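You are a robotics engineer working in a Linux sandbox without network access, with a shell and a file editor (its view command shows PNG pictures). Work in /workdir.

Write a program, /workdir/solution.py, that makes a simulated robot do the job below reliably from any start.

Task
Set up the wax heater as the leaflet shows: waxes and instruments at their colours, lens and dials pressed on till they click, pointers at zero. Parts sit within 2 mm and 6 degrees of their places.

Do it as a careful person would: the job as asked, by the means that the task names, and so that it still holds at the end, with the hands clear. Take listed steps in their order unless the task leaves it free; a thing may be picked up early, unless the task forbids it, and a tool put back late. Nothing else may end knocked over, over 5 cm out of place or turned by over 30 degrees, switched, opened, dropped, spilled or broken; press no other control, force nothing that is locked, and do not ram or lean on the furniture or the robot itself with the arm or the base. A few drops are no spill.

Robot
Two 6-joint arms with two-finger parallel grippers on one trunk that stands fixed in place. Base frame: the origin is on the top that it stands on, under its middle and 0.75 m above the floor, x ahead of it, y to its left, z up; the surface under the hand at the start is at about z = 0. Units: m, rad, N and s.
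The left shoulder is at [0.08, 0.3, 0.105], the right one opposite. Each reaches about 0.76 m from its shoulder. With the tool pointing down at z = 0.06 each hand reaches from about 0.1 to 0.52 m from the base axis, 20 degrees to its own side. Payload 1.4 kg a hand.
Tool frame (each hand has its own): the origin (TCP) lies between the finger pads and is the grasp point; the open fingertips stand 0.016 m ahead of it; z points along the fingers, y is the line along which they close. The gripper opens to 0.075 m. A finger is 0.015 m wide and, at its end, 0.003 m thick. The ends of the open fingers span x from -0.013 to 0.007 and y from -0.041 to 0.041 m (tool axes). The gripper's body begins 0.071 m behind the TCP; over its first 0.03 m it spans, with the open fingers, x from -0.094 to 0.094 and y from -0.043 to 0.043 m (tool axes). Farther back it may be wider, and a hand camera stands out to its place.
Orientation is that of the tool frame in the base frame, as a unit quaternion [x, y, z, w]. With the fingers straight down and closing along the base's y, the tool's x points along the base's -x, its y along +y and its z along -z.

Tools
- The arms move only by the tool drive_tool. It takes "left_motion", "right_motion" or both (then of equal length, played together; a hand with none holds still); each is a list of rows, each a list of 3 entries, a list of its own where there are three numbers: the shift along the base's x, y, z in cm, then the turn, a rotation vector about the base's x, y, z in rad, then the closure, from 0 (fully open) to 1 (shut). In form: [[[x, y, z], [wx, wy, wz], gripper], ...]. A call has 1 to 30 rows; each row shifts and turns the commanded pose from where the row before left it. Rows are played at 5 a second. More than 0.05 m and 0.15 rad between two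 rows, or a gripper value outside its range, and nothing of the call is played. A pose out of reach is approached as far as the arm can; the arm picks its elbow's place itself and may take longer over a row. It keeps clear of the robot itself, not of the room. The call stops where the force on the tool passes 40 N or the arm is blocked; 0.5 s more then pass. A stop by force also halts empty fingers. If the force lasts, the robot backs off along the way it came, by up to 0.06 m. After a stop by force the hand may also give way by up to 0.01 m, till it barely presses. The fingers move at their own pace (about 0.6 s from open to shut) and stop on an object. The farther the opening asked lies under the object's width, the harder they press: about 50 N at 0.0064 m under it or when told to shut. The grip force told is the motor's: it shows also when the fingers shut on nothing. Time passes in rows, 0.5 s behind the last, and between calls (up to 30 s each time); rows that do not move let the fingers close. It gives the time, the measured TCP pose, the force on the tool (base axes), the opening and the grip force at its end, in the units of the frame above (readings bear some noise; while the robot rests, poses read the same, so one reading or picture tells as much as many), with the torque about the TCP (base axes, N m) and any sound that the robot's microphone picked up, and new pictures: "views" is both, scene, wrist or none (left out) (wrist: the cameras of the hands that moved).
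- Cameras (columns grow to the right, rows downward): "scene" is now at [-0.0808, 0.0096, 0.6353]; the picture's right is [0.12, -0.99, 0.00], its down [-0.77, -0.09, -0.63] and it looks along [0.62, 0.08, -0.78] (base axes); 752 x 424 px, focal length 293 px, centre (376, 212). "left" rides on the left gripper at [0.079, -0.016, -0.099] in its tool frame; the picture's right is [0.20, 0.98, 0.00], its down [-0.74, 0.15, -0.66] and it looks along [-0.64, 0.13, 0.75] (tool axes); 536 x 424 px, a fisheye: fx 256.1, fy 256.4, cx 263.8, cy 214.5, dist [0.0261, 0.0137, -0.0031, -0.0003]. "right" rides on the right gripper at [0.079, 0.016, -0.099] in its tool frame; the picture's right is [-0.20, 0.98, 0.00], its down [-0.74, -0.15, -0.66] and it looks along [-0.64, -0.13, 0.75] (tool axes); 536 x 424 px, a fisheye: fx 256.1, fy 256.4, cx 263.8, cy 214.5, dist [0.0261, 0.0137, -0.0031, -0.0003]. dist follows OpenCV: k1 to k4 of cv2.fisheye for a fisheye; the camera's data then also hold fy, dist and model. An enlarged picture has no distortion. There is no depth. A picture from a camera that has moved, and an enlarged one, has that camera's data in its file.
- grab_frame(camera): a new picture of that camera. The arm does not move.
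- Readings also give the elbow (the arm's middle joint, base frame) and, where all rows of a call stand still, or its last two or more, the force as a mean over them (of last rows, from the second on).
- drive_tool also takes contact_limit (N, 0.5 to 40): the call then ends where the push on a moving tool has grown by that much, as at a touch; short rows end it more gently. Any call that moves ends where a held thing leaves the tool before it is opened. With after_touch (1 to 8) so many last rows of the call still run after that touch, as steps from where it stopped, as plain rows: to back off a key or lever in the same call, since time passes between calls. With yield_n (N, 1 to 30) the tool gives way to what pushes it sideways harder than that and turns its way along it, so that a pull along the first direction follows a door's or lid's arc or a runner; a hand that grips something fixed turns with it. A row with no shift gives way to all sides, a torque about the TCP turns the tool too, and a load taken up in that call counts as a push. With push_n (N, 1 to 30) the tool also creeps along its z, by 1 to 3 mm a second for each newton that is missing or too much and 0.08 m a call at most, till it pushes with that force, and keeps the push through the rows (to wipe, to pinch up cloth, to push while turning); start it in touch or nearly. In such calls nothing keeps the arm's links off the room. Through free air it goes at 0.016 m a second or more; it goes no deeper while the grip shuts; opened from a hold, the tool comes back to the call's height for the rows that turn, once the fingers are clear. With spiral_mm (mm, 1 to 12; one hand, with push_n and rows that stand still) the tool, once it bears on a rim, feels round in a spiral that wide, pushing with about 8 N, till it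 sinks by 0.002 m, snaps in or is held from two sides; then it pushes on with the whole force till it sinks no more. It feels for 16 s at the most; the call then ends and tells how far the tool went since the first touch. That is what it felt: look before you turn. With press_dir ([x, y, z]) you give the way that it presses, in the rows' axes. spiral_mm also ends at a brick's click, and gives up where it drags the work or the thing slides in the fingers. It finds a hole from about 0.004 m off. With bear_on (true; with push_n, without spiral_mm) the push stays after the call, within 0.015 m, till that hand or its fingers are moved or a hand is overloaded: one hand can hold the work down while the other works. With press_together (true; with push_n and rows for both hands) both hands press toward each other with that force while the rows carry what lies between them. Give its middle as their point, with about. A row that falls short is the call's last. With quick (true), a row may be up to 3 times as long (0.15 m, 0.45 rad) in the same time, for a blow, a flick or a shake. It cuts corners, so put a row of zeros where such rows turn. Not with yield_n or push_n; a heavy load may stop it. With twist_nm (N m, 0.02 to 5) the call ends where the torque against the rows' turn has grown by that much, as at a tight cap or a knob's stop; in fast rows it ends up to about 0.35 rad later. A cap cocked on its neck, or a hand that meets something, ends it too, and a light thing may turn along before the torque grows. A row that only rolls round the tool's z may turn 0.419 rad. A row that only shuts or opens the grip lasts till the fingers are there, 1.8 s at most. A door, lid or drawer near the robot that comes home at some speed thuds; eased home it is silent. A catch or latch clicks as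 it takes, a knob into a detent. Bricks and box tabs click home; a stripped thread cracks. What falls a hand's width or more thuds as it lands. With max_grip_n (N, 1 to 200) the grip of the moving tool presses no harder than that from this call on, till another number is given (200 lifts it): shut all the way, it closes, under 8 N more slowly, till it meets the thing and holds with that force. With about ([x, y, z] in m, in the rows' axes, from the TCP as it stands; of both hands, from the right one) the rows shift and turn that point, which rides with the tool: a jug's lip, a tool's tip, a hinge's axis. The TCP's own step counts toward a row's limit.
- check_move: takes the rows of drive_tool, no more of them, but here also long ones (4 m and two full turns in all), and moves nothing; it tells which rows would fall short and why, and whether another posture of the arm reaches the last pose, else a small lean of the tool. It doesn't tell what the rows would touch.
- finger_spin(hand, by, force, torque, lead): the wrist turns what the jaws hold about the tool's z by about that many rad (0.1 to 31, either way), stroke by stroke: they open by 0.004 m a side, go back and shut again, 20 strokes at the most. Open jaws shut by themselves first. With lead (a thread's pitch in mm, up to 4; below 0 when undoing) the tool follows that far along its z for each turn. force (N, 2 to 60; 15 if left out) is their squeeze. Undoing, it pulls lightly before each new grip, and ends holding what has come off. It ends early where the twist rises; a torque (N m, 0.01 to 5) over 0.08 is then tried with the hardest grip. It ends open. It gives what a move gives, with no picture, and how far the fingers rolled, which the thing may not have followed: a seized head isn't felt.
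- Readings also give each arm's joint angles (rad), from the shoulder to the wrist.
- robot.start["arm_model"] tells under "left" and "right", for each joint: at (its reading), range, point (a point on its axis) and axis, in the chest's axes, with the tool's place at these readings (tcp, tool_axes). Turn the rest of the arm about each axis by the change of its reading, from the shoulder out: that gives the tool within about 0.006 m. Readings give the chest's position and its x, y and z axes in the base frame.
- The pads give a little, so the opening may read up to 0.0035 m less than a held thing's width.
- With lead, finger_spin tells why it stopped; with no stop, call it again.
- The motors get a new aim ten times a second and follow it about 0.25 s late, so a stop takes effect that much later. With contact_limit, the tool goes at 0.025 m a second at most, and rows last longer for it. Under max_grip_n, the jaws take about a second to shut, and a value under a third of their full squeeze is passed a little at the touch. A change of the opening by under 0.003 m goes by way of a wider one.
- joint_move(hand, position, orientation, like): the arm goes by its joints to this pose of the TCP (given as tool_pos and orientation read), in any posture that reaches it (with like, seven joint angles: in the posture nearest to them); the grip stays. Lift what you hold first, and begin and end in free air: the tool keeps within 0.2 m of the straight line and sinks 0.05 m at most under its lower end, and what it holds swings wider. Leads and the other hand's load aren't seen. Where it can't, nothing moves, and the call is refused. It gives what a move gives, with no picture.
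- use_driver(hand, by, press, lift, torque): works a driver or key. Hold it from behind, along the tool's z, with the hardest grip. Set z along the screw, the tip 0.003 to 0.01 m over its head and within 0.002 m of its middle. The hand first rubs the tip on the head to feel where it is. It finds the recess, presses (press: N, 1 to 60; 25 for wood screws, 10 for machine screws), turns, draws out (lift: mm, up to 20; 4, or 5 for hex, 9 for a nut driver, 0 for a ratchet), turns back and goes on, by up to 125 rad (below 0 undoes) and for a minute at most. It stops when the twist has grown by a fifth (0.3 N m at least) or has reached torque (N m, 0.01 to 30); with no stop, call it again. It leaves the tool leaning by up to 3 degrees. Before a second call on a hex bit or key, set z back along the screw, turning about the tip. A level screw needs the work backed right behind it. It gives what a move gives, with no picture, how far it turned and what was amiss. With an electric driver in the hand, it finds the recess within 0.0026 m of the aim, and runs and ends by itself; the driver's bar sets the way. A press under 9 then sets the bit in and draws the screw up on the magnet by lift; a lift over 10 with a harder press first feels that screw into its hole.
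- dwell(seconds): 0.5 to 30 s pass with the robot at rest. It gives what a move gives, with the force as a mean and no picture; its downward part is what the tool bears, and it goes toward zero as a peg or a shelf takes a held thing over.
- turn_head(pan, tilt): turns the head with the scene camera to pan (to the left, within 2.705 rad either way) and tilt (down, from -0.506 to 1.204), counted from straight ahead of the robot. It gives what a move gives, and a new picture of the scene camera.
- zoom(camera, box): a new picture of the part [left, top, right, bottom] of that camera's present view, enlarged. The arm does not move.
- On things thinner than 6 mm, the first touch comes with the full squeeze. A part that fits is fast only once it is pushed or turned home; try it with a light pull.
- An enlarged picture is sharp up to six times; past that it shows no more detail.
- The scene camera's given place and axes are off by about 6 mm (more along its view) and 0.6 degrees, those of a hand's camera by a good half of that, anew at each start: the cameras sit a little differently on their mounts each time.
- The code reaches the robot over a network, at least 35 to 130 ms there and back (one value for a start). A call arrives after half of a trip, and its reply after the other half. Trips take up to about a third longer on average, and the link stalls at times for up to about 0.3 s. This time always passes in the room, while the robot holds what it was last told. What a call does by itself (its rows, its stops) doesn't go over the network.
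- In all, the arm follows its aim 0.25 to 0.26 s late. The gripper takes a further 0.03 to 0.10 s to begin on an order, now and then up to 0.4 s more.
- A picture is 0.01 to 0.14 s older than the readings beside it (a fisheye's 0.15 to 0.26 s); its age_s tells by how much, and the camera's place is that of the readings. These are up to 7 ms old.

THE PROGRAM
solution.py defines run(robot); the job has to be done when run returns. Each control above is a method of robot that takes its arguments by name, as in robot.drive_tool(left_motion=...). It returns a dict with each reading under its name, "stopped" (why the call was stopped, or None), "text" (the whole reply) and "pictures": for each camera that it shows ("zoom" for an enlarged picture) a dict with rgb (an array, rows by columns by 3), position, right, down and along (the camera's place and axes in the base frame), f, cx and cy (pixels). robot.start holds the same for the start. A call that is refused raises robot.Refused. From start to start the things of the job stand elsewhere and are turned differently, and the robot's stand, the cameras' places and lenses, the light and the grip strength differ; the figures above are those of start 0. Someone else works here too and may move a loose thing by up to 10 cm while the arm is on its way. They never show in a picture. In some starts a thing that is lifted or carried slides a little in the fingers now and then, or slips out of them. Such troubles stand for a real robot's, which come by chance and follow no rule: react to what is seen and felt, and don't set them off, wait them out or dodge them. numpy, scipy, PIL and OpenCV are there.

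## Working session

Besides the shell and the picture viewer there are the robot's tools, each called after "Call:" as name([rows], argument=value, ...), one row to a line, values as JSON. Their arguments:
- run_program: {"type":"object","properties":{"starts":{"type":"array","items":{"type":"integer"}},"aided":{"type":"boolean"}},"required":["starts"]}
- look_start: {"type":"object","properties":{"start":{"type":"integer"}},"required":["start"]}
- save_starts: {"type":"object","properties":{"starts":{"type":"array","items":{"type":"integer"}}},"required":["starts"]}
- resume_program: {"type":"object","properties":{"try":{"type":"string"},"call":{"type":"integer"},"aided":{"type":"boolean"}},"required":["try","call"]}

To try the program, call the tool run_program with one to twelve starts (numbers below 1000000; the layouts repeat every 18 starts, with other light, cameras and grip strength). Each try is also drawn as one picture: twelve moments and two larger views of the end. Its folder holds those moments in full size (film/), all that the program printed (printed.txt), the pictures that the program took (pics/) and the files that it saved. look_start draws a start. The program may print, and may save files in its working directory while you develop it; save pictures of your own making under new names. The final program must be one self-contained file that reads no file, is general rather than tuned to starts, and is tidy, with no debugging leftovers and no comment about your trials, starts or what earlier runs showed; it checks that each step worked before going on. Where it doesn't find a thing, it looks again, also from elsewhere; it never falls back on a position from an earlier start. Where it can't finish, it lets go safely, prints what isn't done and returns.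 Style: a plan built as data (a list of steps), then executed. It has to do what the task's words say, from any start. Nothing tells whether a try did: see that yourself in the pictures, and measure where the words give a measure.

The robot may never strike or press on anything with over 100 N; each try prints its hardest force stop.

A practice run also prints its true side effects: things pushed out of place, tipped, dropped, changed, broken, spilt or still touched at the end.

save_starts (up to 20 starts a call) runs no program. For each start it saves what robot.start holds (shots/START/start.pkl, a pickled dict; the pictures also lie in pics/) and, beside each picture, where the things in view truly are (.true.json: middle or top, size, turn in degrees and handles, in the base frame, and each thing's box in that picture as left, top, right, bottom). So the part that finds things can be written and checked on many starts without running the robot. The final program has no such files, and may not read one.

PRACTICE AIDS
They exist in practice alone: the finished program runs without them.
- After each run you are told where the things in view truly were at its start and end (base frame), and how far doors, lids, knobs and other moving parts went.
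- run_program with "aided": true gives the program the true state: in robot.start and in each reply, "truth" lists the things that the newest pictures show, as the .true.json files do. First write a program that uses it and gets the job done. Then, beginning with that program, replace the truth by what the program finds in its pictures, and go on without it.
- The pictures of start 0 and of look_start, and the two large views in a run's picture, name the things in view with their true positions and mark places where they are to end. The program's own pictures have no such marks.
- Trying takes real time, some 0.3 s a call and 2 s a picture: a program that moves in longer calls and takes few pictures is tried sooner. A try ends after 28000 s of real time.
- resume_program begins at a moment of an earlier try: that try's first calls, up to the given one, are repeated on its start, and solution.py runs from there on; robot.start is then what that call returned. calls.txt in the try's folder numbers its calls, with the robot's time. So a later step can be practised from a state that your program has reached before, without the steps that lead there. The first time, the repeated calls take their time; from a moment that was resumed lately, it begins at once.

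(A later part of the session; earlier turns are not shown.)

```bash
cd /workdir; cat src/job.py
```

```text
# ---------------------------------------------------------------- the job
class Step:
    """One part to its seat, in the heater's axes. entry: how far above the seat it first meets anything;
    drop: how far above the seat it is let go; click: whether it is pressed home."""

    def __init__(self, name, kind, seat, entry, drop=0.0, click=False):
        self.name, self.kind, self.seat, self.entry, self.drop, self.click = name, kind, Pose(seat), entry, drop, click


def make_plan():
    floor = DECK - WELL_DEPTH
    wells = list(zip(WAXES, WELL_X, PLUGS))
    return ([Step(f'pot in the {c} well', POT, (x, WELL_Y, floor), WELL_DEPTH) for c, x, _ in wells]
            + [Step(f'{c} wax in its pot', plug, (x, WELL_Y, floor + 0.004), 0.034, drop=0.018) for c, x, plug in wells]
            + [Step(f'lid on the {c} wax', LID, (x, WELL_Y, floor + 0.032), 0.006) for c, x, _ in wells]
            + [Step('lens on the lamp', LENS, STUB, 0.006, click=True)]
            + [Step(f'{side} dial at zero', DIAL, shaft, 0.009, click=True) for side, shaft in zip(('left', 'right'), SHAFTS)]
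            + [Step('stand in its frame', STAND, (0, FRAME_Y, DECK), 0.005)]
            + [Step(f'{k.colour} instrument in its ring', k, (x, FRAME_Y, DECK + 0.006), 0.024) for k, x in zip(INSTRUMENTS, RING_X)])


NUDGES = np.array([(0, 0, 0), (1.3, 0, 0), (-1.3, 0, 0), (0, 1.3, 0), (0, -1.3, 0), (2.6, 0, 0), (-2.6, 0, 0)]) / 1000
MOST_CARRIES = 10


class Job(Watcher):
    """Carries out a plan. is_stale: whether something is no longer where it was last seen; attempt: the move being begun."""
    is_stale, attempt = False, None

    def choose(self, step, parts):
        """The easiest move that brings one of these parts toward the step's seat, or None."""
        seat = self.room.heater @ step.seat
        parts = sorted(parts, key=lambda p: np.linalg.norm(p.middle - seat.p) + (p.score < SURE))
        best = None
        for licence, good_enough in enumerate((5, 8, 20)):
            for part in parts:
                if best is None or best.cost > good_enough:
                    move = plan_move(self.arms, self.room, part, seat, step.drop, licence, self.allows)
                    best = move if move and (best is None or move.cost < best.cost) else best
        if best is None:
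            return None
        say(' move', best.arm.hand, best.cost, 'last' if best.is_last else 'relay', best.part.pose.p * 1000, best.span * 1000, [int(np.degrees(np.arccos(min(1, -T.up[2])))) for T in (best.tool, best.goal @ best.hold.inv)])
        return best

    def confirm(self, part, arms=None):
        """Looks at a part from the side; forgets it if it is not there."""
        if not self.locate(self.look_at(part.middle, arms, 0.5), part):
            self.room.loose.remove(part)
            self.room.ghosts.append(part)
            self.lose(part.middle)
            raise Trouble(f'no {part.kind.name} where it was seen')

    def approach(self, step):
        """Takes a hand over a part for the step, till its camera shows the part where the move expects it; gives the move."""
        room, kind = self.room, step.kind
        parts = [p for p in room.loose if p.kind is kind]
        move = self.choose(step, parts)
        for _ in range(6):
            if move is None:
                for part in parts:
                    self.confirm(part)
                move = self.choose(step, parts)
            if move is None:
                self.lose(parts[0].middle)
                raise Trouble(f'no way to reach the {kind.name}')
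            arm, part, before, self.attempt = move.arm, move.part, move.part.pose, move
            self.hover(arm, move.tool, rise_of(kind))
            if abs(arm.reading('grip_width') - min(move.span + 0.03, OPENING)) > 0.005:
                self.open_to(arm, move.span + 0.03)
            is_above = self.locate(arm, part)
            if not is_above:
                self.confirm(part, [arm])
            shift = np.linalg.norm(part.middle - before @ kind.middle) + 0.04 * np.linalg.norm(part.pose.minus(before)[3:])
            is_free = np.isfinite(efforts(arm, stack([move.tool]), move.span, room.solids(part), give=0.0015)[0])
            if shift > 0.015 or not (is_free and self.allows(arm, move.tool, 0)):
                move = self.choose(step, [part]) or self.choose(step, parts)
            elif shift < 0.006:
                if not is_above:
                    self.hover(arm, move.tool, rise_of(kind))
                return move
        raise Trouble(f'the {kind.name} does not stay in place')

    def pick(self, step):
        move, room, kind = self.approach(step), self.room, step.kind
        arm, part, tool = move.arm, move.part, move.tool
        ways = stack([raised(tool, h) for h in (0, 0.015, 0.03)])
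        room_left = {gap: clearance(ways, hand_balls(arm.hand, move.span + 2 * gap), room.solids(part)).min() for gap in (0.015, 0.009, GAP)}
        gap = next(g for g, left in room_left.items() if left > min(0.005, room_left[GAP] - 0.0003))
        if gap < 0.015:
            self.open_to(arm, move.span + 2 * gap)
        self.check(arm.follow(self.line(arm, raised(tool, rise_of(kind) - 0.015))))
        self.settle(arm, tool)
        move.hold = Pose((arm.tool().inv @ tool @ PADS.p - PADS.p) * [1, 0, 1]) @ move.hold
        self.open_to(arm, 0, FIRM_GRIP_FORCE if step.click else GRIP_FORCE)
        self.held, move.taken = move, move.hold
        say('  gripped', arm.reading('grip_width') * 1000, arm.reading('grip_force'))
        if not self.holds():
            self.held = None
            self.open_to(arm, max(move.span, arm.reading('grip_width')) + 2 * gap)
            raise Trouble(f'the {kind.name} is not in the hand')
        room.loose.remove(part)
        self.attempt = None
        self.check(self.withdraw(arm))

    def aim(self, poses, slack=0.0):
        """Makes that one of these poses the held part's goal which is easiest to reach; tells whether there is one."""
        move = self.held
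        tools = stack(poses) @ move.hold.inv
        cost = efforts(move.arm, tools, move.width, self.room.solids(), slack, 0.0015)
        cost += 3 * np.linalg.norm((tools.R - (move.goal @ move.hold.inv).R) / 2, axis=(1, 2))
        cost += 20 * np.linalg.norm(stack(poses).p - move.goal.p, axis=1)
        if np.isfinite(cost.min()):
            move.goal = poses[cost.argmin()]
        return np.isfinite(cost.min())

    def aim_at_seat(self, step, heater):
        seat, move = heater @ step.seat, self.held
        if step.kind in PLUGS and move.goal.up[2] < 0:
            seat = seat @ Pose(Z * step.kind.height, rot(X * np.pi))
        if step.kind in (DIAL, STAND):
            return self.aim([seat])
        now = heading_of(seat.R.T @ move.goal.R)
        return self.aim([seat @ Pose(Z * 0, rot(Z * (now + a))) for a in np.arange(48) * np.pi / 24], step.drop and step.entry - 0.01)

    def let_go(self):
        move, self.held = self.held, None
        move.arm.follow([move.arm.motors()], pace=0.01)
        self.open_to(move.arm, move.width + 0.008)
        self.withdraw(move.arm, rise_of(move.part.kind))

    def set_down(self):
        """Sets the held part down on the table: at its goal if that is one, else wherever there is room."""
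        move, room = self.held, self.room
        arm, kind = move.arm, move.part.kind
        if move.is_last or not self.aim([move.goal], 0.002):
            now = arm.tool() @ move.hold
            axes = [rot(Z * a) @ kind.settled(now.R) for a in np.arange(12) * np.pi / 6]
            if not self.aim([kind.resting(spot, R, room.level(spot)) for spot in free_spots(room, move.part, now.p * [1, 1, 0]) for R in axes], 0.002):
                raise Trouble('no room to set it down')
        self.hover(arm, move.goal @ move.hold.inv, 0.03)
        self.see_hold()
        self.check(arm.follow(self.line(arm, (move.goal @ move.hold.inv).moved(-Z * 0.004)), pace=0.012))
        middle = arm.tool() @ move.hold @ kind.middle
        self.let_go()
        if kind in INSTRUMENTS and move.goal.up[2] > 0.5:
            self.lose(middle)
        else:
            room.loose.append(Part(kind, kind.resting(middle, kind.settled(move.goal.R), room.level(middle))))

    def insert(self, step):
        """Lowers the held part from just above its entry; tells whether it went home."""
        move = self.held
        arm = move.arm

        def height():
            say('  down', (arm.tool() @ move.hold).minus(move.goal) * 1000, arm.reading('wrist_force'), self.link.heard)
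            return (arm.tool() @ move.hold).minus(move.goal)[2]

        self.link.heard = ''
        self.shift(arm, -Z * (height() - step.entry + 0.009))
        if step.click:
            left = height()
            home = arm.solve(arm.tool().moved(-Z * min(left, 0.002)))
            for force in (6, 10, 15, 22) if left < step.entry - 0.0015 else (6,):
                if 'snap' not in self.link.heard:
                    self.check(arm.follow([arm.pushing(home, move.goal.p, -Z * force)], pace=0.008))
                    height()
            return 'snap' in self.link.heard
        left = height()
        if step.entry > 0.01 and left < step.entry - 0.0025:
            self.shift(arm, -Z * (left - (step.drop or -0.003)))
            left = height()
        return left < (step.entry - 0.007 if step.drop else 0.003)

    def put(self, step):
        """Brings the held part to the step's seat; tells whether it was let go there."""
        move, room = self.held, self.room
        arm = move.arm

        def over(lift, nudge=Z * 0):
            tool = move.goal @ move.hold.inv
            return tool.moved(Z * (step.entry + lift) + flat(tool).R @ nudge)

        def is_aimed():
            heater, _ = self.see_heater(arm, move.goal.p * [1, 1, 0] + Z * DECK)
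            keep('aim', arm.hand, list(STOCK).index(step.kind), heater, arm.tool() @ move.hold)
            return self.aim_at_seat(step, heater)

        if not self.aim_at_seat(step, room.heater):
            return False
        for nudge in NUDGES:
            for _ in range(3):
                self.hover(arm, over(0), 0.025)
                self.see_hold()
                if not is_aimed():
                    return False
                if np.linalg.norm(over(0).minus(arm.tool()) * [1, 1, 0, 0.05, 0.05, 0.05]) < 0.01:
                    break
            self.settle(arm, over(0.006, nudge), 0.002)
            if not is_aimed():
                return False
            self.settle(arm, over(0.003, nudge), 0.0007)
            if self.insert(step):
                self.link.heard = ''
                self.let_go()
                if step.click and 'pop' in self.link.heard:
                    room.loose.append(Part(step.kind, move.goal.moved(Z * step.entry)))
                else:
                    room.done.append(step)
                    self.review([step], arm)
                return True
            self.check(arm.follow([arm.motors()] + self.line(arm, over(0.012)), pace=0.01))
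        return False

    def lose(self, point):
        self.loss, self.is_stale = point, True

    def recover(self):
        """Brings the hand into free air. A part that has left it is lost; one that has turned in it is to be set down."""
        arm = self.busy
        if self.attempt:
            self.attempt.part.failures.append(self.attempt)
            self.attempt = None
        if arm is None:
            return
        if self.held and not self.holds():
            if arm.reading('grip_width') > 0.005:
                self.held.width, self.held.is_last = arm.reading('grip_width') + 0.001, False
                self.held.goal = arm.tool() @ self.held.hold
            else:
                self.held = None
                self.lose(arm.tool().p)
        if clearance(stack([arm.tool()]), hand_balls(arm.hand, 0.04), self.room.solids())[0] < 0.025:
            self.withdraw(arm)

    def on_show(self):
        """The steps done whose parts are not under a lid."""
        lids = [step.seat.p for step in self.room.done if step.kind is LID]
        return [s for s in self.room.done if s.kind is LID or not any(np.allclose(s.seat.p[:2], lid[:2]) for lid in lids)]

    def take_stock(self, plan, kind):
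        """Looks for all that is not in its place, a part of this kind first of all: it may have fallen into a seat."""
        self.is_stale = False
        self.survey()
        if self.loss is not None and np.linalg.norm((self.loss - self.room.heater.p)[:2]) < 0.17:
            open_seats = [s for s in plan if s.kind is kind and not s.click and s not in self.room.done and self.room.missing()[kind] > 0]
            if open_seats or self.on_show():
                self.review(self.on_show() + open_seats)
        self.sweep(STOCK)

    def carry(self, plan, step):
        """Brings a part for the step to its seat, or a stage nearer."""
        if self.held and self.held.part.kind is not step.kind:
            return self.set_down()
        if not self.held and (self.is_stale or not any(p.kind is step.kind for p in self.room.loose)):
            return self.take_stock(plan, step.kind)
        if not self.held:
            self.pick(step)
        if not (self.held.is_last and self.put(step)):
            self.set_down()

    def work(self, plan):
        """Does the first step that is not done, again and again, till a last look finds all in place."""
        carries = {step: 0 for step in plan + [None]}
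        while True:
            step = next((step for step in plan if step not in self.room.done), None)
            carries[step] += 1
            if carries[step] > MOST_CARRIES:
                raise Trouble(f'gave up on the {step.name}' if step else 'no last look at the heater')
            say('STEP', step and step.name, self.link.last['clock'])
            try:
                if step:
                    self.carry(plan, step)
                    continue
                self.review(self.on_show())
                if len(self.room.done) == len(plan):
                    return
            except Trouble as trouble:
                say('TROUBLE', trouble)
                self.recover()

    def finish(self):
        """Sets down what is held and draws the hands back."""
        for _ in range(3):
            try:
                if self.held:
                    self.set_down()
                return self.park()
            except Trouble:
                self.recover()


def run(robot):
    job, plan = Job(robot), make_plan()
    try:
        job.start_up()
        job.work(plan)
    except (Trouble, robot.Refused) as trouble:
        print('Stopped:', trouble)
    job.finish()
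    left = [step.name for step in plan if step not in job.room.done]
    print('Not done: ' + ', '.join(left) if left else 'The wax heater is set up.')
```

```bash
cd /workdir; cat src/motion.py src/dev.py
```

```text
# ---------------------------------------------------------------- moving
class Trouble(Exception):
    """Something went otherwise than planned."""


SHAKE = np.outer([20, -17, 14, -11, 9, -7, 5, 0], [1, 1, -1, 1, 1, 1]) / 1000
GRIP_FORCE, FIRM_GRIP_FORCE = 22, 45


class Mover:
    """Moves one arm at a time; the other waits, drawn back. held: the move whose part is in the hand."""

    def __init__(self, robot):
        self.link = Link(robot)
        self.arms = [Arm(self.link, hand) for hand in SIDE]
        self.room = Room()
        self.busy, self.held = None, None

    @staticmethod
    def parked(arm):
        return ik(arm.hand, polar(arm.hand, 0.2, 0, 0.5, np.pi / 2))

    @staticmethod
    def check(stopped):
        if stopped:
            raise Trouble(stopped)

    def use(self, arm):
        if self.busy not in (None, arm):
            self.park()
        self.busy = arm

    def travel(self, arm, goal):
        """Takes the arm through free air to these motor angles."""
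        self.use(arm)
        balls = hand_balls(arm.hand, arm.reading('grip_width'))
        if self.held:
            balls = np.vstack([balls, np.pad(self.held.hold @ self.held.part.kind.hull[::3], ((0, 0), (0, 1)))])
        for least in (0, 4, 5, 6):
            path = route(arm, goal, balls, self.room.solids(), least)
            if not self.is_near(arm, tools_along(arm, [arm.motors()] + path)) or arm.reaches(path):
                return self.check(arm.follow(path, rest=2))
        raise Trouble('no way there')

    def hover(self, arm, tool, height):
        """Takes the tool to that height above a pose, or as near to it as the arm reaches."""
        goals = arm.solve(stack([raised(tool, height * share) for share in (1, 0.8, 0.6)]))
        if joint_margin(goals).max() < 0:
            raise Trouble('out of reach')
        self.travel(arm, goals[np.argmax(joint_margin(goals) >= 0)])

    def park(self):
        if self.busy:
            self.travel(self.busy, self.parked(self.busy))
        self.busy = None

    @staticmethod
    def is_near(arm, tools):
        """Whether the hand comes near the robot itself at any of these poses."""
        return clearance(tools, hand_balls(arm.hand, 0.05), COLUMNS, 0.055, False).min() < 0.055

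    def allows(self, arm, tool, spare=0.006):
        """Whether the robot lets the arm come down on a tool pose, and on one by spare nearer to itself."""
        column = min(COLUMNS[:-1], key=lambda solid: solid.distance(tool.p))
        ways = stack([raised(tool, h).moved(unit((column.pose.p - tool.p) * [1, 1, 0]) * spare) for h in (RISE, 0.02, -0.002)])
        if not self.is_near(arm, ways):
            return True
        self.use(arm)
        goals = arm.solve(ways)
        return joint_margin(goals).min() > -0.03 and arm.reaches([vias(arm, arm.motors())[-1], vias(arm, goals[0])[-1], *goals])

    @staticmethod
    def line(arm, tool):
        """Motor angles along the straight way from the present command to a tool pose."""
        start = arm.tool(arm.command)
        d = tool.minus(start)
        n = 1 + int(np.linalg.norm(d[:3]) / 0.02)
        path = arm.solve(stack([start.moved(d[:3] * k / n, d[3:] * k / n) for k in range(1, n + 1)]))
        if joint_margin(path).min() < -0.03:
            raise Trouble('out of reach')
        return list(path)

    def shift(self, arm, way, pace=0.008):
        self.check(arm.follow(self.line(arm, arm.tool(arm.command).moved(way)), pace))

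    def settle(self, arm, tool, tolerance=0.001):
        """Goes straight to a tool pose. A fading shake at the end lets the joints slip through their friction."""
        path, trim, shake = self.line(arm, tool), np.zeros(6), SHAKE
        for _ in range(4):
            stopped = arm.follow(path[:-1] + list(path[-1] + trim + shake), pace=0.02)
            if stopped == 'out of reach':
                shake = shake / 2
            else:
                self.check(stopped)
            miss = tool.minus(arm.tool())[:3]
            say('  settle', miss * 1000)
            if np.linalg.norm(miss * [1, 1, 0.5]) < 0.004 or arm.rests < 3:
                arm.rest()
            if np.linalg.norm(miss * [1, 1, 0.6]) < tolerance:
                return
            path, trim = path[-1:], trim + np.clip(0.5 * (path[-1] - arm.motors()), -0.005, 0.005) * (arm.rests > 3)
        if np.linalg.norm(miss) > 0.005:
            raise Trouble('the hand is held up')

    @staticmethod
    def open_to(arm, opening, force=GRIP_FORCE):
        arm.closure = float(np.clip(1 - opening / OPENING, 0, 1))
        arm.follow([arm.motors(arm.command)], max_grip_n=force)

    def withdraw(self, arm, height=RISE):
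        """Lifts the hand straight up, as far as it can."""
        for share in (1, 0.8, 0.6, 0.3):
            goal = raised(arm.tool(), height * share)
            if joint_margin(arm.solve(goal)) > 0 and joint_margin(arm.solve(arm.tool(arm.command))) > -0.03:
                return arm.follow(self.line(arm, goal), pace=0.015, rest=1)
        return arm.follow([arm.motors() - [0, 0.12, 0, 0, 0, 0]], pace=0.015)

    def holds(self):
        """Whether the fingers' opening still tells of the part."""
        return self.held is not None and -0.005 < self.held.arm.reading('grip_width') - self.held.width < 0.004

# ---- development logging (not part of the final program)
import pickle, time as _time, resource
CAP = 1000
class Logged:
    def __init__(s, robot):
        s._r = robot; s.start = robot.start; s.Refused = robot.Refused; s.log = [('start', {}, s._strip(robot.start))]; s.n = 0
    def _strip(s, r):
        o = {k: v for k, v in r.items() if k != 'pictures'}
        o['pictures'] = {c: {k: v for k, v in p.items() if k != 'rgb'} for c, p in (r.get('pictures') or {}).items()}
        return o
    def __getattr__(s, name):
        def call(**kw):
            s.n += 1
            if s.n > CAP: raise SystemError('call cap')
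            try:
                r = getattr(s._r, name)(**kw)
            except s.Refused as e:
                s.log.append((name, kw, {'refused': str(e), 'pictures': {}})); raise
            s.log.append((name, kw, s._strip(r)))
            return r
        return call
    def dump(s):
        pickle.dump(s.log, open('log.pkl', 'wb'))
np.set_printoptions(precision=1,suppress=True,linewidth=200,legacy='1.25')
_OUT=open('out.txt','w'); _KEPT=[]; _LOG=[None]
def say(*a): print('[%d]'%_LOG[0].n,*['%.3g'%x if isinstance(x,(float,np.floating)) else x for x in a],file=_OUT,flush=True)
def _plain(x):
    if isinstance(x,Pose): return ('Pose',x.p,x.R)
    return tuple(_plain(y) for y in x) if isinstance(x,(list,tuple)) else x
def keep(*a): _KEPT.append((_LOG[0].n,)+_plain(a))
def _dev(go):
    def run(robot):
        robot=_LOG[0]=Logged(robot); t=_time.process_time()
        try: go(robot)
        except Exception:
            import traceback; say(traceback.format_exc())
        finally:
            say('cpu',_time.process_time()-t,'MB',resource.getrusage(0).ru_maxrss//1000); robot.dump(); pickle.dump(_KEPT,open('kept.pkl','wb'))
    return run
run=_dev(run)
```

```bash
cd /workdir; cat src/plan.py src/space.py
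```

```text
# ---------------------------------------------------------------- planning
RISE, GAP, RELAY_COST = 0.05, 0.005, 5.0
LEANS = np.radians(np.arange(-170, 181, 10))
ACROSS_HEIGHT = rot(X * np.pi / 2)
WIDE_SPAN, PADS = 0.062, Pose(Z * 0.009)
SKEWS = [PADS.moved(Z * 0, rot(Y * b) @ X * a) @ PADS.inv for a in (0.25, 0.5, 0.75) for b in np.arange(12) * np.pi / 6]
# Holds: the point (x, z) of the part between the pads, how far behind the fingertips it lies and the width held, in mm; a cost.
# None: as deep as the table lets the fingertips go when the part lies on it.
HOLDS = {'pot': ((0, 34, 5, 36, 1.5), (0, 31.5, 5, 36, 0.5), (0, 31, 7, 36, 0.3), (0, 24, 8, 36, 0)),
         'plug': ((0, 23, 4.5, 27, 0.3), (0, 22, 4, 27, 0.3), (0, 21, 5, 27, 0.3), (0, 14, 7, 27, 0)),
         'lid': ((0, 16, 4.5, 14, 0), (0, 17.5, 4.5, 14, 0.5), (0, 19, 4.5, 14, 1.5), (0, 6.5, 4, 39, 4)),
         'lens': ((0, 6.5, 4, 16, 0), (0, 7.5, 4, 16, 1), (0, 8.5, 4, 16, 2.5)),
         'dial': ((0, 8, 5, 25, 0), (0, 10, 5, 25, 0.6), (0, 12, 5, 25, 2)),
         'stand': ((0, 18, 8, 22, 0), (0, 23, 6, 22, 0.6), (18, 18, 8, 22, 0.6), (-18, 18, 8, 22, 0.6), (40, 16, 8, 22, 2), (-40, 16, 8, 22, 2),
                   (18, 14, 7, 28, 0.6), (-18, 14, 7, 28, 0.6), (40, 14, 7, 30, 1), (-40, 14, 7, 30, 1)),
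         'instrument': ((0, 44, 10, 9, 0.3), (0, 52, 10, 9, 0), (0, 62, 10, 9, 0.3), (0, 50, None, 9, 3))}


def tightness(gap):
    return np.where(gap > 0.0008, 6 * np.exp(-np.maximum(gap, 0) / 0.002), np.inf)


def way_out(tools):
    """The direction in which the hand leaves a grasp: upward, but square to the line on which it closes."""
    way = Z - tools.R[..., 1] * tools.R[..., 2, 1:2]
    return way / np.linalg.norm(way, axis=-1, keepdims=True)


def raised(tools, height):
    return Pose(tools.p + way_out(tools) * height, tools.R)


class Grips:
    """The ways to hold a kind of part: tool poses in the part's axes, by hold, lean and spin.
    An instrument is held so that the hand's camera does not see it end on."""

    def __init__(self, kind):
        spins = np.arange(24) * np.pi / 12 if kind.is_round else (0, np.pi)
        axes = np.array([[tool_axes(spin, lean) for spin in spins] for lean in LEANS])
        tools, costs = [], []
        for x, z, bite, width, cost in HOLDS[kind.name]:
            R = ACROSS_HEIGHT @ axes if kind is STAND and width > 22 else axes
            if bite is None:
                steep = np.abs(np.sin(LEANS))[:, None, None]
                bite, cost = (3.1 - 6 * np.sqrt(1 - steep ** 2)) / np.maximum(steep, 0.6), np.where(steep[..., 0] > 0.6, cost, np.inf)
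            tools.append(Pose(np.array([x, 0, z]) / 1000 - R[..., 2] * (TIP - bite / 1000), R))
            balls = hand_balls('left', width / 1000 + 0.02)
            points = tools[-1] @ balls[:, :3]
            costs.append(cost + tightness(np.min([(s.distance(points) - balls[:, 3]).min(-1) for s in kind.pieces], 0)))
        self.tools, self.cost = stack(tools), np.array(costs)
        if kind in INSTRUMENTS:
            self.cost += np.interp(np.degrees(LEANS), (-20, 0, 10, 20), (7, 1.5, 0.5, 0))[:, None]
        if kind in PLUGS:
            flipped = Pose(Z * kind.height, rot(X * np.pi)) @ self.tools
            self.tools = Pose(np.concatenate([self.tools.p, flipped.p], 2), np.concatenate([self.tools.R, flipped.R], 2))
            self.cost = np.tile(self.cost, 2)
        self.width = np.array([hold[3] / 1000 for hold in HOLDS[kind.name]])


GRIPS = functools.lru_cache(None)(Grips)


def rise_of(kind):
    """How far the hand must rise from a grasp to be clear of the part."""
    return 0.08 if kind in INSTRUMENTS else RISE


def efforts(arm, tools, width, solids, slack=0.0, give=0.0):
    """How awkward it is to come down on each of these tool poses and leave again.
    The last slack metres are not gone; give is by how much a way may be tighter than usual."""
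    cost = np.full(len(tools.p), np.inf)
    down, roll = -tools.up[:, 2], tools.R[:, 2, 1]
    rows = np.flatnonzero((down > 0.45 - 40 * give) & (np.abs(roll) < 0.6))
    margin = np.minimum(*(joint_margin(arm.solve(raised(tools[rows], h))) for h in (slack, slack + RISE)))
    rows, margin = (a[margin > 0.05 - 20 * give] for a in (rows, margin))
    cost[rows] = (np.arccos(np.minimum(down[rows], 1)) / 0.55) ** 2 + (roll[rows] / 0.5) ** 2 + 6 * np.exp(-margin / 0.08)
    balls = hand_balls(arm.hand, width + 2 * GAP)
    for height, spare in ((0, 0), (0.02, 0.001), (RISE, 0.006))[:3 if solids else 1]:
        cost[rows] += tightness(clearance(raised(tools[rows], slack + height), balls, solids, 0.02) - spare + give)
        rows = rows[np.isfinite(cost[rows])]
    return cost


def effort_table(arms, kind, pose, solids, slack=0.0, give=0.0):
    """The efforts of all grips of a part at pose, by arm, hold, lean and spin."""
    grips = GRIPS(kind)
    table = np.full((len(arms), *grips.cost.shape), np.inf)
    for width in set(grips.width):
        chosen = (grips.width == width)[:, None, None] & np.isfinite(grips.cost) & (grips.tools.up @ pose.R[2] < -0.4)
        for i, arm in enumerate(arms):
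            table[i][chosen] = efforts(arm, pose @ grips.tools[chosen], width, solids, slack, give)
    return table


def skewed_table(arms, part, solids, skew):
    """The same for wide open fingers that come down askew, and turn the part as they shut."""
    grips = GRIPS(part.kind)
    straight = part.pose @ grips.tools
    tools, table = straight @ skew, np.full((len(arms), *grips.cost.shape), np.inf)
    chosen = np.isfinite(grips.cost) & (np.abs(tools.R - straight.R)[..., 2, 1] < 0.3) & (tools.up[..., 2] < -0.4)
    for i, arm in enumerate(arms):
        table[i][chosen] = efforts(arm, tools[chosen], WIDE_SPAN, solids + part.solids(), give=0.001)
    return table + 2 + 8 * np.arccos(skew.R[1, 1])


def free_spots(room, part, near):
    """Level places with room around them, for setting a part down."""
    points = np.array([(x, y, 0.0) for x in np.arange(0.14, 0.47, 0.02) for y in np.arange(-0.56, 0.57, 0.02)])
    radius = part.kind.radius
    things = [s for s in room.solids(part) if s not in room.mats]
    free = np.min([s.distance(points + Z * 0.01) for s in things], 0) - radius
    even = np.min([np.abs(np.abs(m.pose.inv @ points)[:, :2].max(1) - m.half[0]) for m in room.mats], 0) > radius + 0.008
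    merit = np.where(even & (free > 0.02), np.minimum(free, 0.07) - 0.15 * np.linalg.norm(points - near, axis=1), -np.inf)
    spots = []
    while np.isfinite(merit.max()) and len(spots) < 14:
        spots.append(points[merit.argmax()])
        merit[np.linalg.norm(points - spots[-1], axis=1) < 0.075] = -np.inf
    return spots


def rests(room, part, near):
    """Poses in which a part could be set down on its way."""
    kind, turns = part.kind, [rot(Z * a) for a in np.arange(12) * np.pi / 6]
    attitudes = [] if kind in INSTRUMENTS else turns if kind in (DIAL, STAND) else turns[:1]
    if part.pose.up[2] < 0.7 or kind in INSTRUMENTS:
        tipped = [rot(Y * np.radians(a)) for a in kind.rests if a % 180] + [ACROSS_HEIGHT, ACROSS_HEIGHT.T] * (kind is STAND)
        attitudes = attitudes + [R @ T for R in turns for T in tipped]
    return [kind.resting(spot, R, room.level(spot)) for spot in free_spots(room, part, near) for R in attitudes]


class Move:
    """One carry of a part by one arm. grasp: the tool's pose on the part before the fingers shut, and span what they straddle;
    hold: the part's pose in the tool, and width what they hold; taken: the hold since it was gripped or last slid;
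    goal: the part's pose where it is put; is_last: whether that is its seat."""

    def __init__(self, cost, arm, part, grasp, span, hold, width, goal, is_last):
        self.cost, self.arm, self.part, self.grasp, self.span = cost, arm, part, grasp, span
        self.hold, self.taken, self.width, self.goal, self.is_last = hold, hold, width, goal, is_last

    @property
    def tool(self):
        return self.part.pose @ self.grasp


def plan_move(arms, room, part, seat, slack, licence, allows):
    """The first move of the easiest way to bring part to seat, or None. With a licence of 1 the way may lead over rests on
    the table; with 2 it may also be tight and begin askew. allows(arm, tool) has the last word on the grasp."""
    kind, solids, grips, give = part.kind, room.solids(part), GRIPS(part.kind), 0.001 * (licence > 1)
    poses = [seat] + (rests(room, part, (part.pose.p + seat.p) * [0.3, 0.5, 0]) if licence else [])
    skews = [Pose(Z * 0)] + SKEWS * (licence > 1)
    starts = np.array([effort_table(arms, kind, part.pose, solids, 0, give)] + [skewed_table(arms, part, solids, s) for s in skews[1:]])
    first = starts.min(0) + grips.cost
    for failed in part.failures:
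        first[arms.index(failed.arm)] += 3 * ((grips.tools.R * failed.hold.R.T).sum((-1, -2)) > 2.8)
    tables = [effort_table(arms, kind, seat, solids, slack, give)] + [effort_table(arms, kind, pose, []) for pose in poses[1:]]
    checked, tips = {0}, ((0, 0.0), (1, 0.5), (-1, 0.5), (2, 1.5), (-2, 1.5))

    def any_spin(n):
        return kind is not STAND and (kind is not DIAL or poses[n].up[2] < 0.7)

    def reduced(n):
        return tables[n].min(3, keepdims=True) if any_spin(n) else tables[n]

    def put_cost(n):
        steady = n > 0 and (poses[n].up[2] > 0.9 or kind.is_round)
        return np.min([np.roll(reduced(n), -k, 2) + c for k, c in tips[:5 if steady else 1]], 0)

    shape = first.shape if kind in (DIAL, STAND) else (*first.shape[:3], 1)
    picks, puts = (np.array([np.broadcast_to(f(n), shape) for n in range(len(poses))], np.float32) for f in (reduced, put_cost))
    while True:
        left = np.where(np.arange(len(poses)), np.inf, 0.0)
        for _ in range(4):
            onward = (puts + left[:, None, None, None, None]).min(0)
            totals = (picks + (onward + grips.cost[..., :shape[3]])).reshape(len(poses), -1)
            left[1:] = totals[1:].min(1) + RELAY_COST
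        index = np.unravel_index((first + onward).argmin(), first.shape)
        cost = (first + onward)[index]
        if not np.isfinite(cost):
            return None
        path, at = [], (*index[:3], index[3] % shape[3])
        while len(path) < 5 and path[-1:] != [0]:
            path.append(int((puts[(slice(None), *at)] + left).argmin()))
            at = np.unravel_index(totals[path[-1]].argmin(), shape)
        if checked.issuperset(path):
            skew = starts[(slice(None), *index)].argmin()
            grasp = grips.tools[index[1:]] @ skews[skew]
            if allows(arms[index[0]], part.pose @ grasp):
                break
            first[index[0], index[1], index[2], index[3]] = np.inf
            first[index[0], :, max(index[2] - 1, 0):index[2] + 2, max(index[3] - 1, 0):index[3] + 2] += 0.5
        for n in set(path) - checked:
            tables[n] = effort_table(arms, kind, poses[n], solids)
            picks[n], puts[n] = reduced(n), put_cost(n)
            checked.add(n)
    (a, h, lean, spin), n = index, path[0]
    lean_there = min(tips[:5 if n else 1], key=lambda t: np.broadcast_to(reduced(n), first.shape)[a, h, (lean + t[0]) % 36, spin] + t[1])[0]
    lean_there = (lean + lean_there * (n > 0 and (poses[n].up[2] > 0.9 or kind.is_round))) % 36
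    spin_there = tables[n][a, h, lean_there].argmin() if any_spin(n) else spin
    hold = grips.tools[h, lean, spin].inv
    goal = poses[n] @ grips.tools[h, lean_there, spin_there] @ hold
    if n:
        goal = kind.resting(goal @ kind.middle, goal.R, room.level(poses[n] @ kind.middle))
    return Move(cost, arms[a], part, grasp, WIDE_SPAN if skew else grips.width[h], hold, grips.width[h], goal, n == 0)


def length(path):
    return (np.abs(np.diff(path, axis=0)) @ [1, 1, 0.7, 0.2, 0.2, 0.1]).sum()


def tools_along(arm, path):
    steps = [a + (b - a) * t for a, b in zip(path, path[1:]) for t in np.arange(0, 1, 1 / (1 + int(length([a, b]) / 0.04)))]
    return stack([arm.tool_at(q) for q in steps + [path[-1]]])


def vias(arm, q):
    """Postures by which to leave or reach motor angles q: first straight above it, then more and more in the open."""
    home = ik(arm.hand, Pose(foot(arm.hand) + [0.24, 0, 0.24], tool_axes(0, 0.5)))
    lifted = [q - [0, min(back, q[1] - LOW[1] - 0.1), 0, 0, 0, 0] for back in (0, 0.1, 0.22, 0.45)]
    return lifted + [q + t * (home - q) * [0, 1, 1, 1, 1, 0] for t in (0.3, 0.6, 1)]


def route(arm, goal, balls, solids, least=0):
    """The shortest path of motor angles to goal that keeps clear of the solids, by vias no earlier than the least."""
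    start, best = arm.motors(), (np.inf, None)
    for path in sorted(([start, a, b, goal] for a in vias(arm, start)[least:] for b in vias(arm, goal)[least:]), key=length):
        tools = tools_along(arm, path)
        gap = clearance(tools, balls, solids)
        wanted = np.min([gap[i] + 0.25 * np.linalg.norm(tools.p - tools.p[i], axis=1) for i in (0, -1)], 0)
        best = min(best, ((np.minimum(wanted, 0.027) - gap).max(), path), key=lambda b: b[0])
        if best[0] < 0.002:
            break
    return [b for a, b in zip(best[1], best[1][1:]) if np.abs(a - b).max() > 1e-9] or [goal]


GAZE = unit((-0.36, 0, 0.93))


def polar(hand, radius, azimuth, height, tilt, spin=0.0):
    return Pose(foot(hand) + [radius * np.cos(azimuth), radius * np.sin(azimuth), height], tool_axes(azimuth, tilt) @ rot(-Z * spin))


@functools.lru_cache(None)
def stations(hand):
    """Tool poses in free air from which to look at the table."""
    return stack([polar(hand, r, -SIDE[hand] * a, h, tilt, spin) for r in (0.16, 0.23, 0.3, 0.37, 0.44) for a in np.arange(-2, 1.9, 0.15)
                  for h in (0.14, 0.21) for tilt in (-0.2, 0.1, 0.4) for spin in (0, -0.8, 0.8, -1.5, 1.5)])


def viewpoints(arm, point, room, most, slant=0.0):
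    """The stations from which the arm's camera sees point best, at about that angle to the vertical, with their costs."""
    tools = stations(arm.hand)
    eyes = (tools @ arm.mount).p
    far = np.linalg.norm(point - eyes, axis=1)
    sight = (point - eyes) / far[:, None]
    cost = (1 - (sight * (tools.R @ GAZE)).sum(1)) / 0.03 + np.abs(np.cos(slant) + sight[:, 2]) / 0.1 + ((far - 0.22) / 0.1) ** 2
    for solid in BASES + room.leaflet + [heater_body(room.heater)]:
        cost[solid.hides(point + Z * 0.01, eyes)] += 10
    rows = np.argsort(np.where(joint_margin(arm.solve(tools)) > 0.08, cost, np.inf))[:3 * most]
    rows = rows[clearance(tools[rows], hand_balls(arm.hand, OPENING), room.solids(), 0.04) > 0.03][:most]
    return tools[rows], cost[rows]


# ---------------------------------------------------------------- free space
def beam(a, b, half):
    along = unit(b - a)
    across = unit(np.cross(along, Z + 1e-3 * X))
    return Solid(Pose((a + b) / 2, np.column_stack([along, across, np.cross(along, across)])), (np.linalg.norm(b - a) / 2 + half, half, half))


def bones(hand, q):
    """An arm's bulk, without its base."""
    shoulder, elbow, wrist, centre, tcp, R = chain(hand, q)
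    tool = Pose(tcp, R)
    return [beam(shoulder, elbow, 0.034), beam(elbow, wrist, 0.04), beam(wrist, centre, 0.036), Solid(Pose(elbow), (0.055,) * 3),
            Solid(tool @ Pose((-0.04, 0, -0.06)), (0.06, 0.05, 0.08)), beam(tool @ (0, 0, -0.125), tool @ (0.095, -0.019 * SIDE[hand], -0.114), 0.022)]


BASES = [Solid(Pose(foot(hand) + Z * 0.06), (0.052, 0.052, 0.085), True) for hand in SIDE]
BASES += [Solid(Pose((0.015, 0, 0)), (0.052, 0.052, 0.05), True)]
POST = beam(np.array([0.015, 0, 0.05]), np.array([-0.2, 0, 0.6]), 0.02)
COLUMNS = [Solid(Pose(foot(hand)), (0.052, 0.052, 0.28), True) for hand in SIDE] + [BASES[-1], POST]
BASE_PLATES = [Solid(Pose(foot(hand)), (0.036, 0.1, 0.003)) for hand in SIDE]

FINGER = np.array([(x, y, z, r) for z, x0, x1, n, y, r in (
    (14.7, -4.7, 5.2, 3, 1.3, 1.3), (10, -8.3, 5, 4, 1.9, 1.9), (4, -13, 4.5, 4, 2.6, 2.5), (-3, -19, 4, 5, 3.4, 3), (-11, -26, 4, 5, 4.2, 3.6),
    (-20, -35, 3, 5, 6, 5.5), (-30, -44, 1, 5, 8.3, 7.5), (-41, -53, 0, 4, 11.3, 10), (-56, -86, -2, 6, 14, 13)) for x in np.linspace(x0, x1, n)]) / 1000
BODY = np.array([(x, y, -79, 19) for x in (-86, -58, -31, -3) for y in (-28, 0, 28)] + [(-44, 0, -110, 34), (-44, 0, -140, 36), (-44, 0, -180, 50)]
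                + [(x, -0.2 * x, -120, 15) for x in (10, 35, 60)] + [(95, -19, -114, 22)]) / 1000


def hand_balls(hand, opening):
    """The gripper as balls in the tool's axes: rows of middle and radius."""
    finger = FINGER + [0, opening / 2, 0, 0]
    return np.vstack([finger, finger * [1, -1, 1, 1], BODY * [1, SIDE[hand], 1, 1]])


def clearance(tools, balls, solids, most=0.03, table=True):
    """How far the balls stay from the solids and the table, at each of these tool poses."""
    points = tools @ balls[:, :3]
    least = np.minimum((points[..., 2] - balls[:, 3]).min(-1) + (not table), most)
    middle = balls[:, :3].mean(0)
    reach = (np.linalg.norm(balls[:, :3] - middle, axis=1) + balls[:, 3]).max() + most
    middles, low = (tools @ middle[None])[:, 0], (points[..., 2] - balls[:, 3]).min(0, initial=1.0)
    for solid in solids:
        rows = np.flatnonzero((solid.distance(middles) < reach) & (least > -0.003))
        used = np.flatnonzero(low < solid.corners()[:, 2].max() + most)
        if len(rows) and len(used):
            least[rows] = np.minimum(least[rows], (solid.distance(points[rows[:, None], used]) - balls[used, 3]).min(-1))
    return least


TRIM = [Solid(Pose((0, FRAME_Y, DECK)), (0.0586, 0.0157, 0.005)), Solid(Pose(STUB), (0.0045, 0.0045, 0.006), True)]
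TRIM += [Solid(Pose(p), (0.003, 0.003, 0.009), True) for p in SHAFTS]


class Room:
    """What stands on the table. done: the steps whose parts sit on the heater; ghosts: finds that proved false."""

    def __init__(self):
        self.heater, self.eye = None, None
        self.mats, self.sides, self.leaflet, self.holders = [], [], [], []
        self.loose, self.done, self.ghosts = [], [], []

    def level(self, point):
        """The height of what lies under a point."""
        under = [s for s in self.mats + BASE_PLATES + [heater_body(self.heater)] if s.distance(point * [1, 1, 0] + Z * 0.001) < 0]
        return max([s.pose.p[2] + s.half[2] for s in under], default=0.0)

    def fitted(self, heater, without=None):
        """The solids of the parts that sit on a heater at that pose."""
        return [s for step in self.done if step is not without for s in step.kind.solids(heater @ step.seat)]

    def heater_shape(self):
        return HeaterShape(self.fitted(Pose(Z * 0)))

    def unfitted(self):
        return {kind: n - sum(step.kind is kind for step in self.done) for kind, n in STOCK.items()}

    def missing(self):
        return {kind: n - sum(part.kind is kind for part in self.loose) for kind, n in self.unfitted().items()}

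    def solids(self, without=None):
        heater = [heater_body(self.heater)] + [Solid(self.heater @ s.pose, s.half, s.is_round) for s in TRIM] + self.fitted(self.heater)
        parts = [s for part in self.loose if part is not without for s in part.solids()]
        return BASES + BASE_PLATES + [POST] + self.mats + self.sides + self.leaflet + self.holders + heater + parts
```

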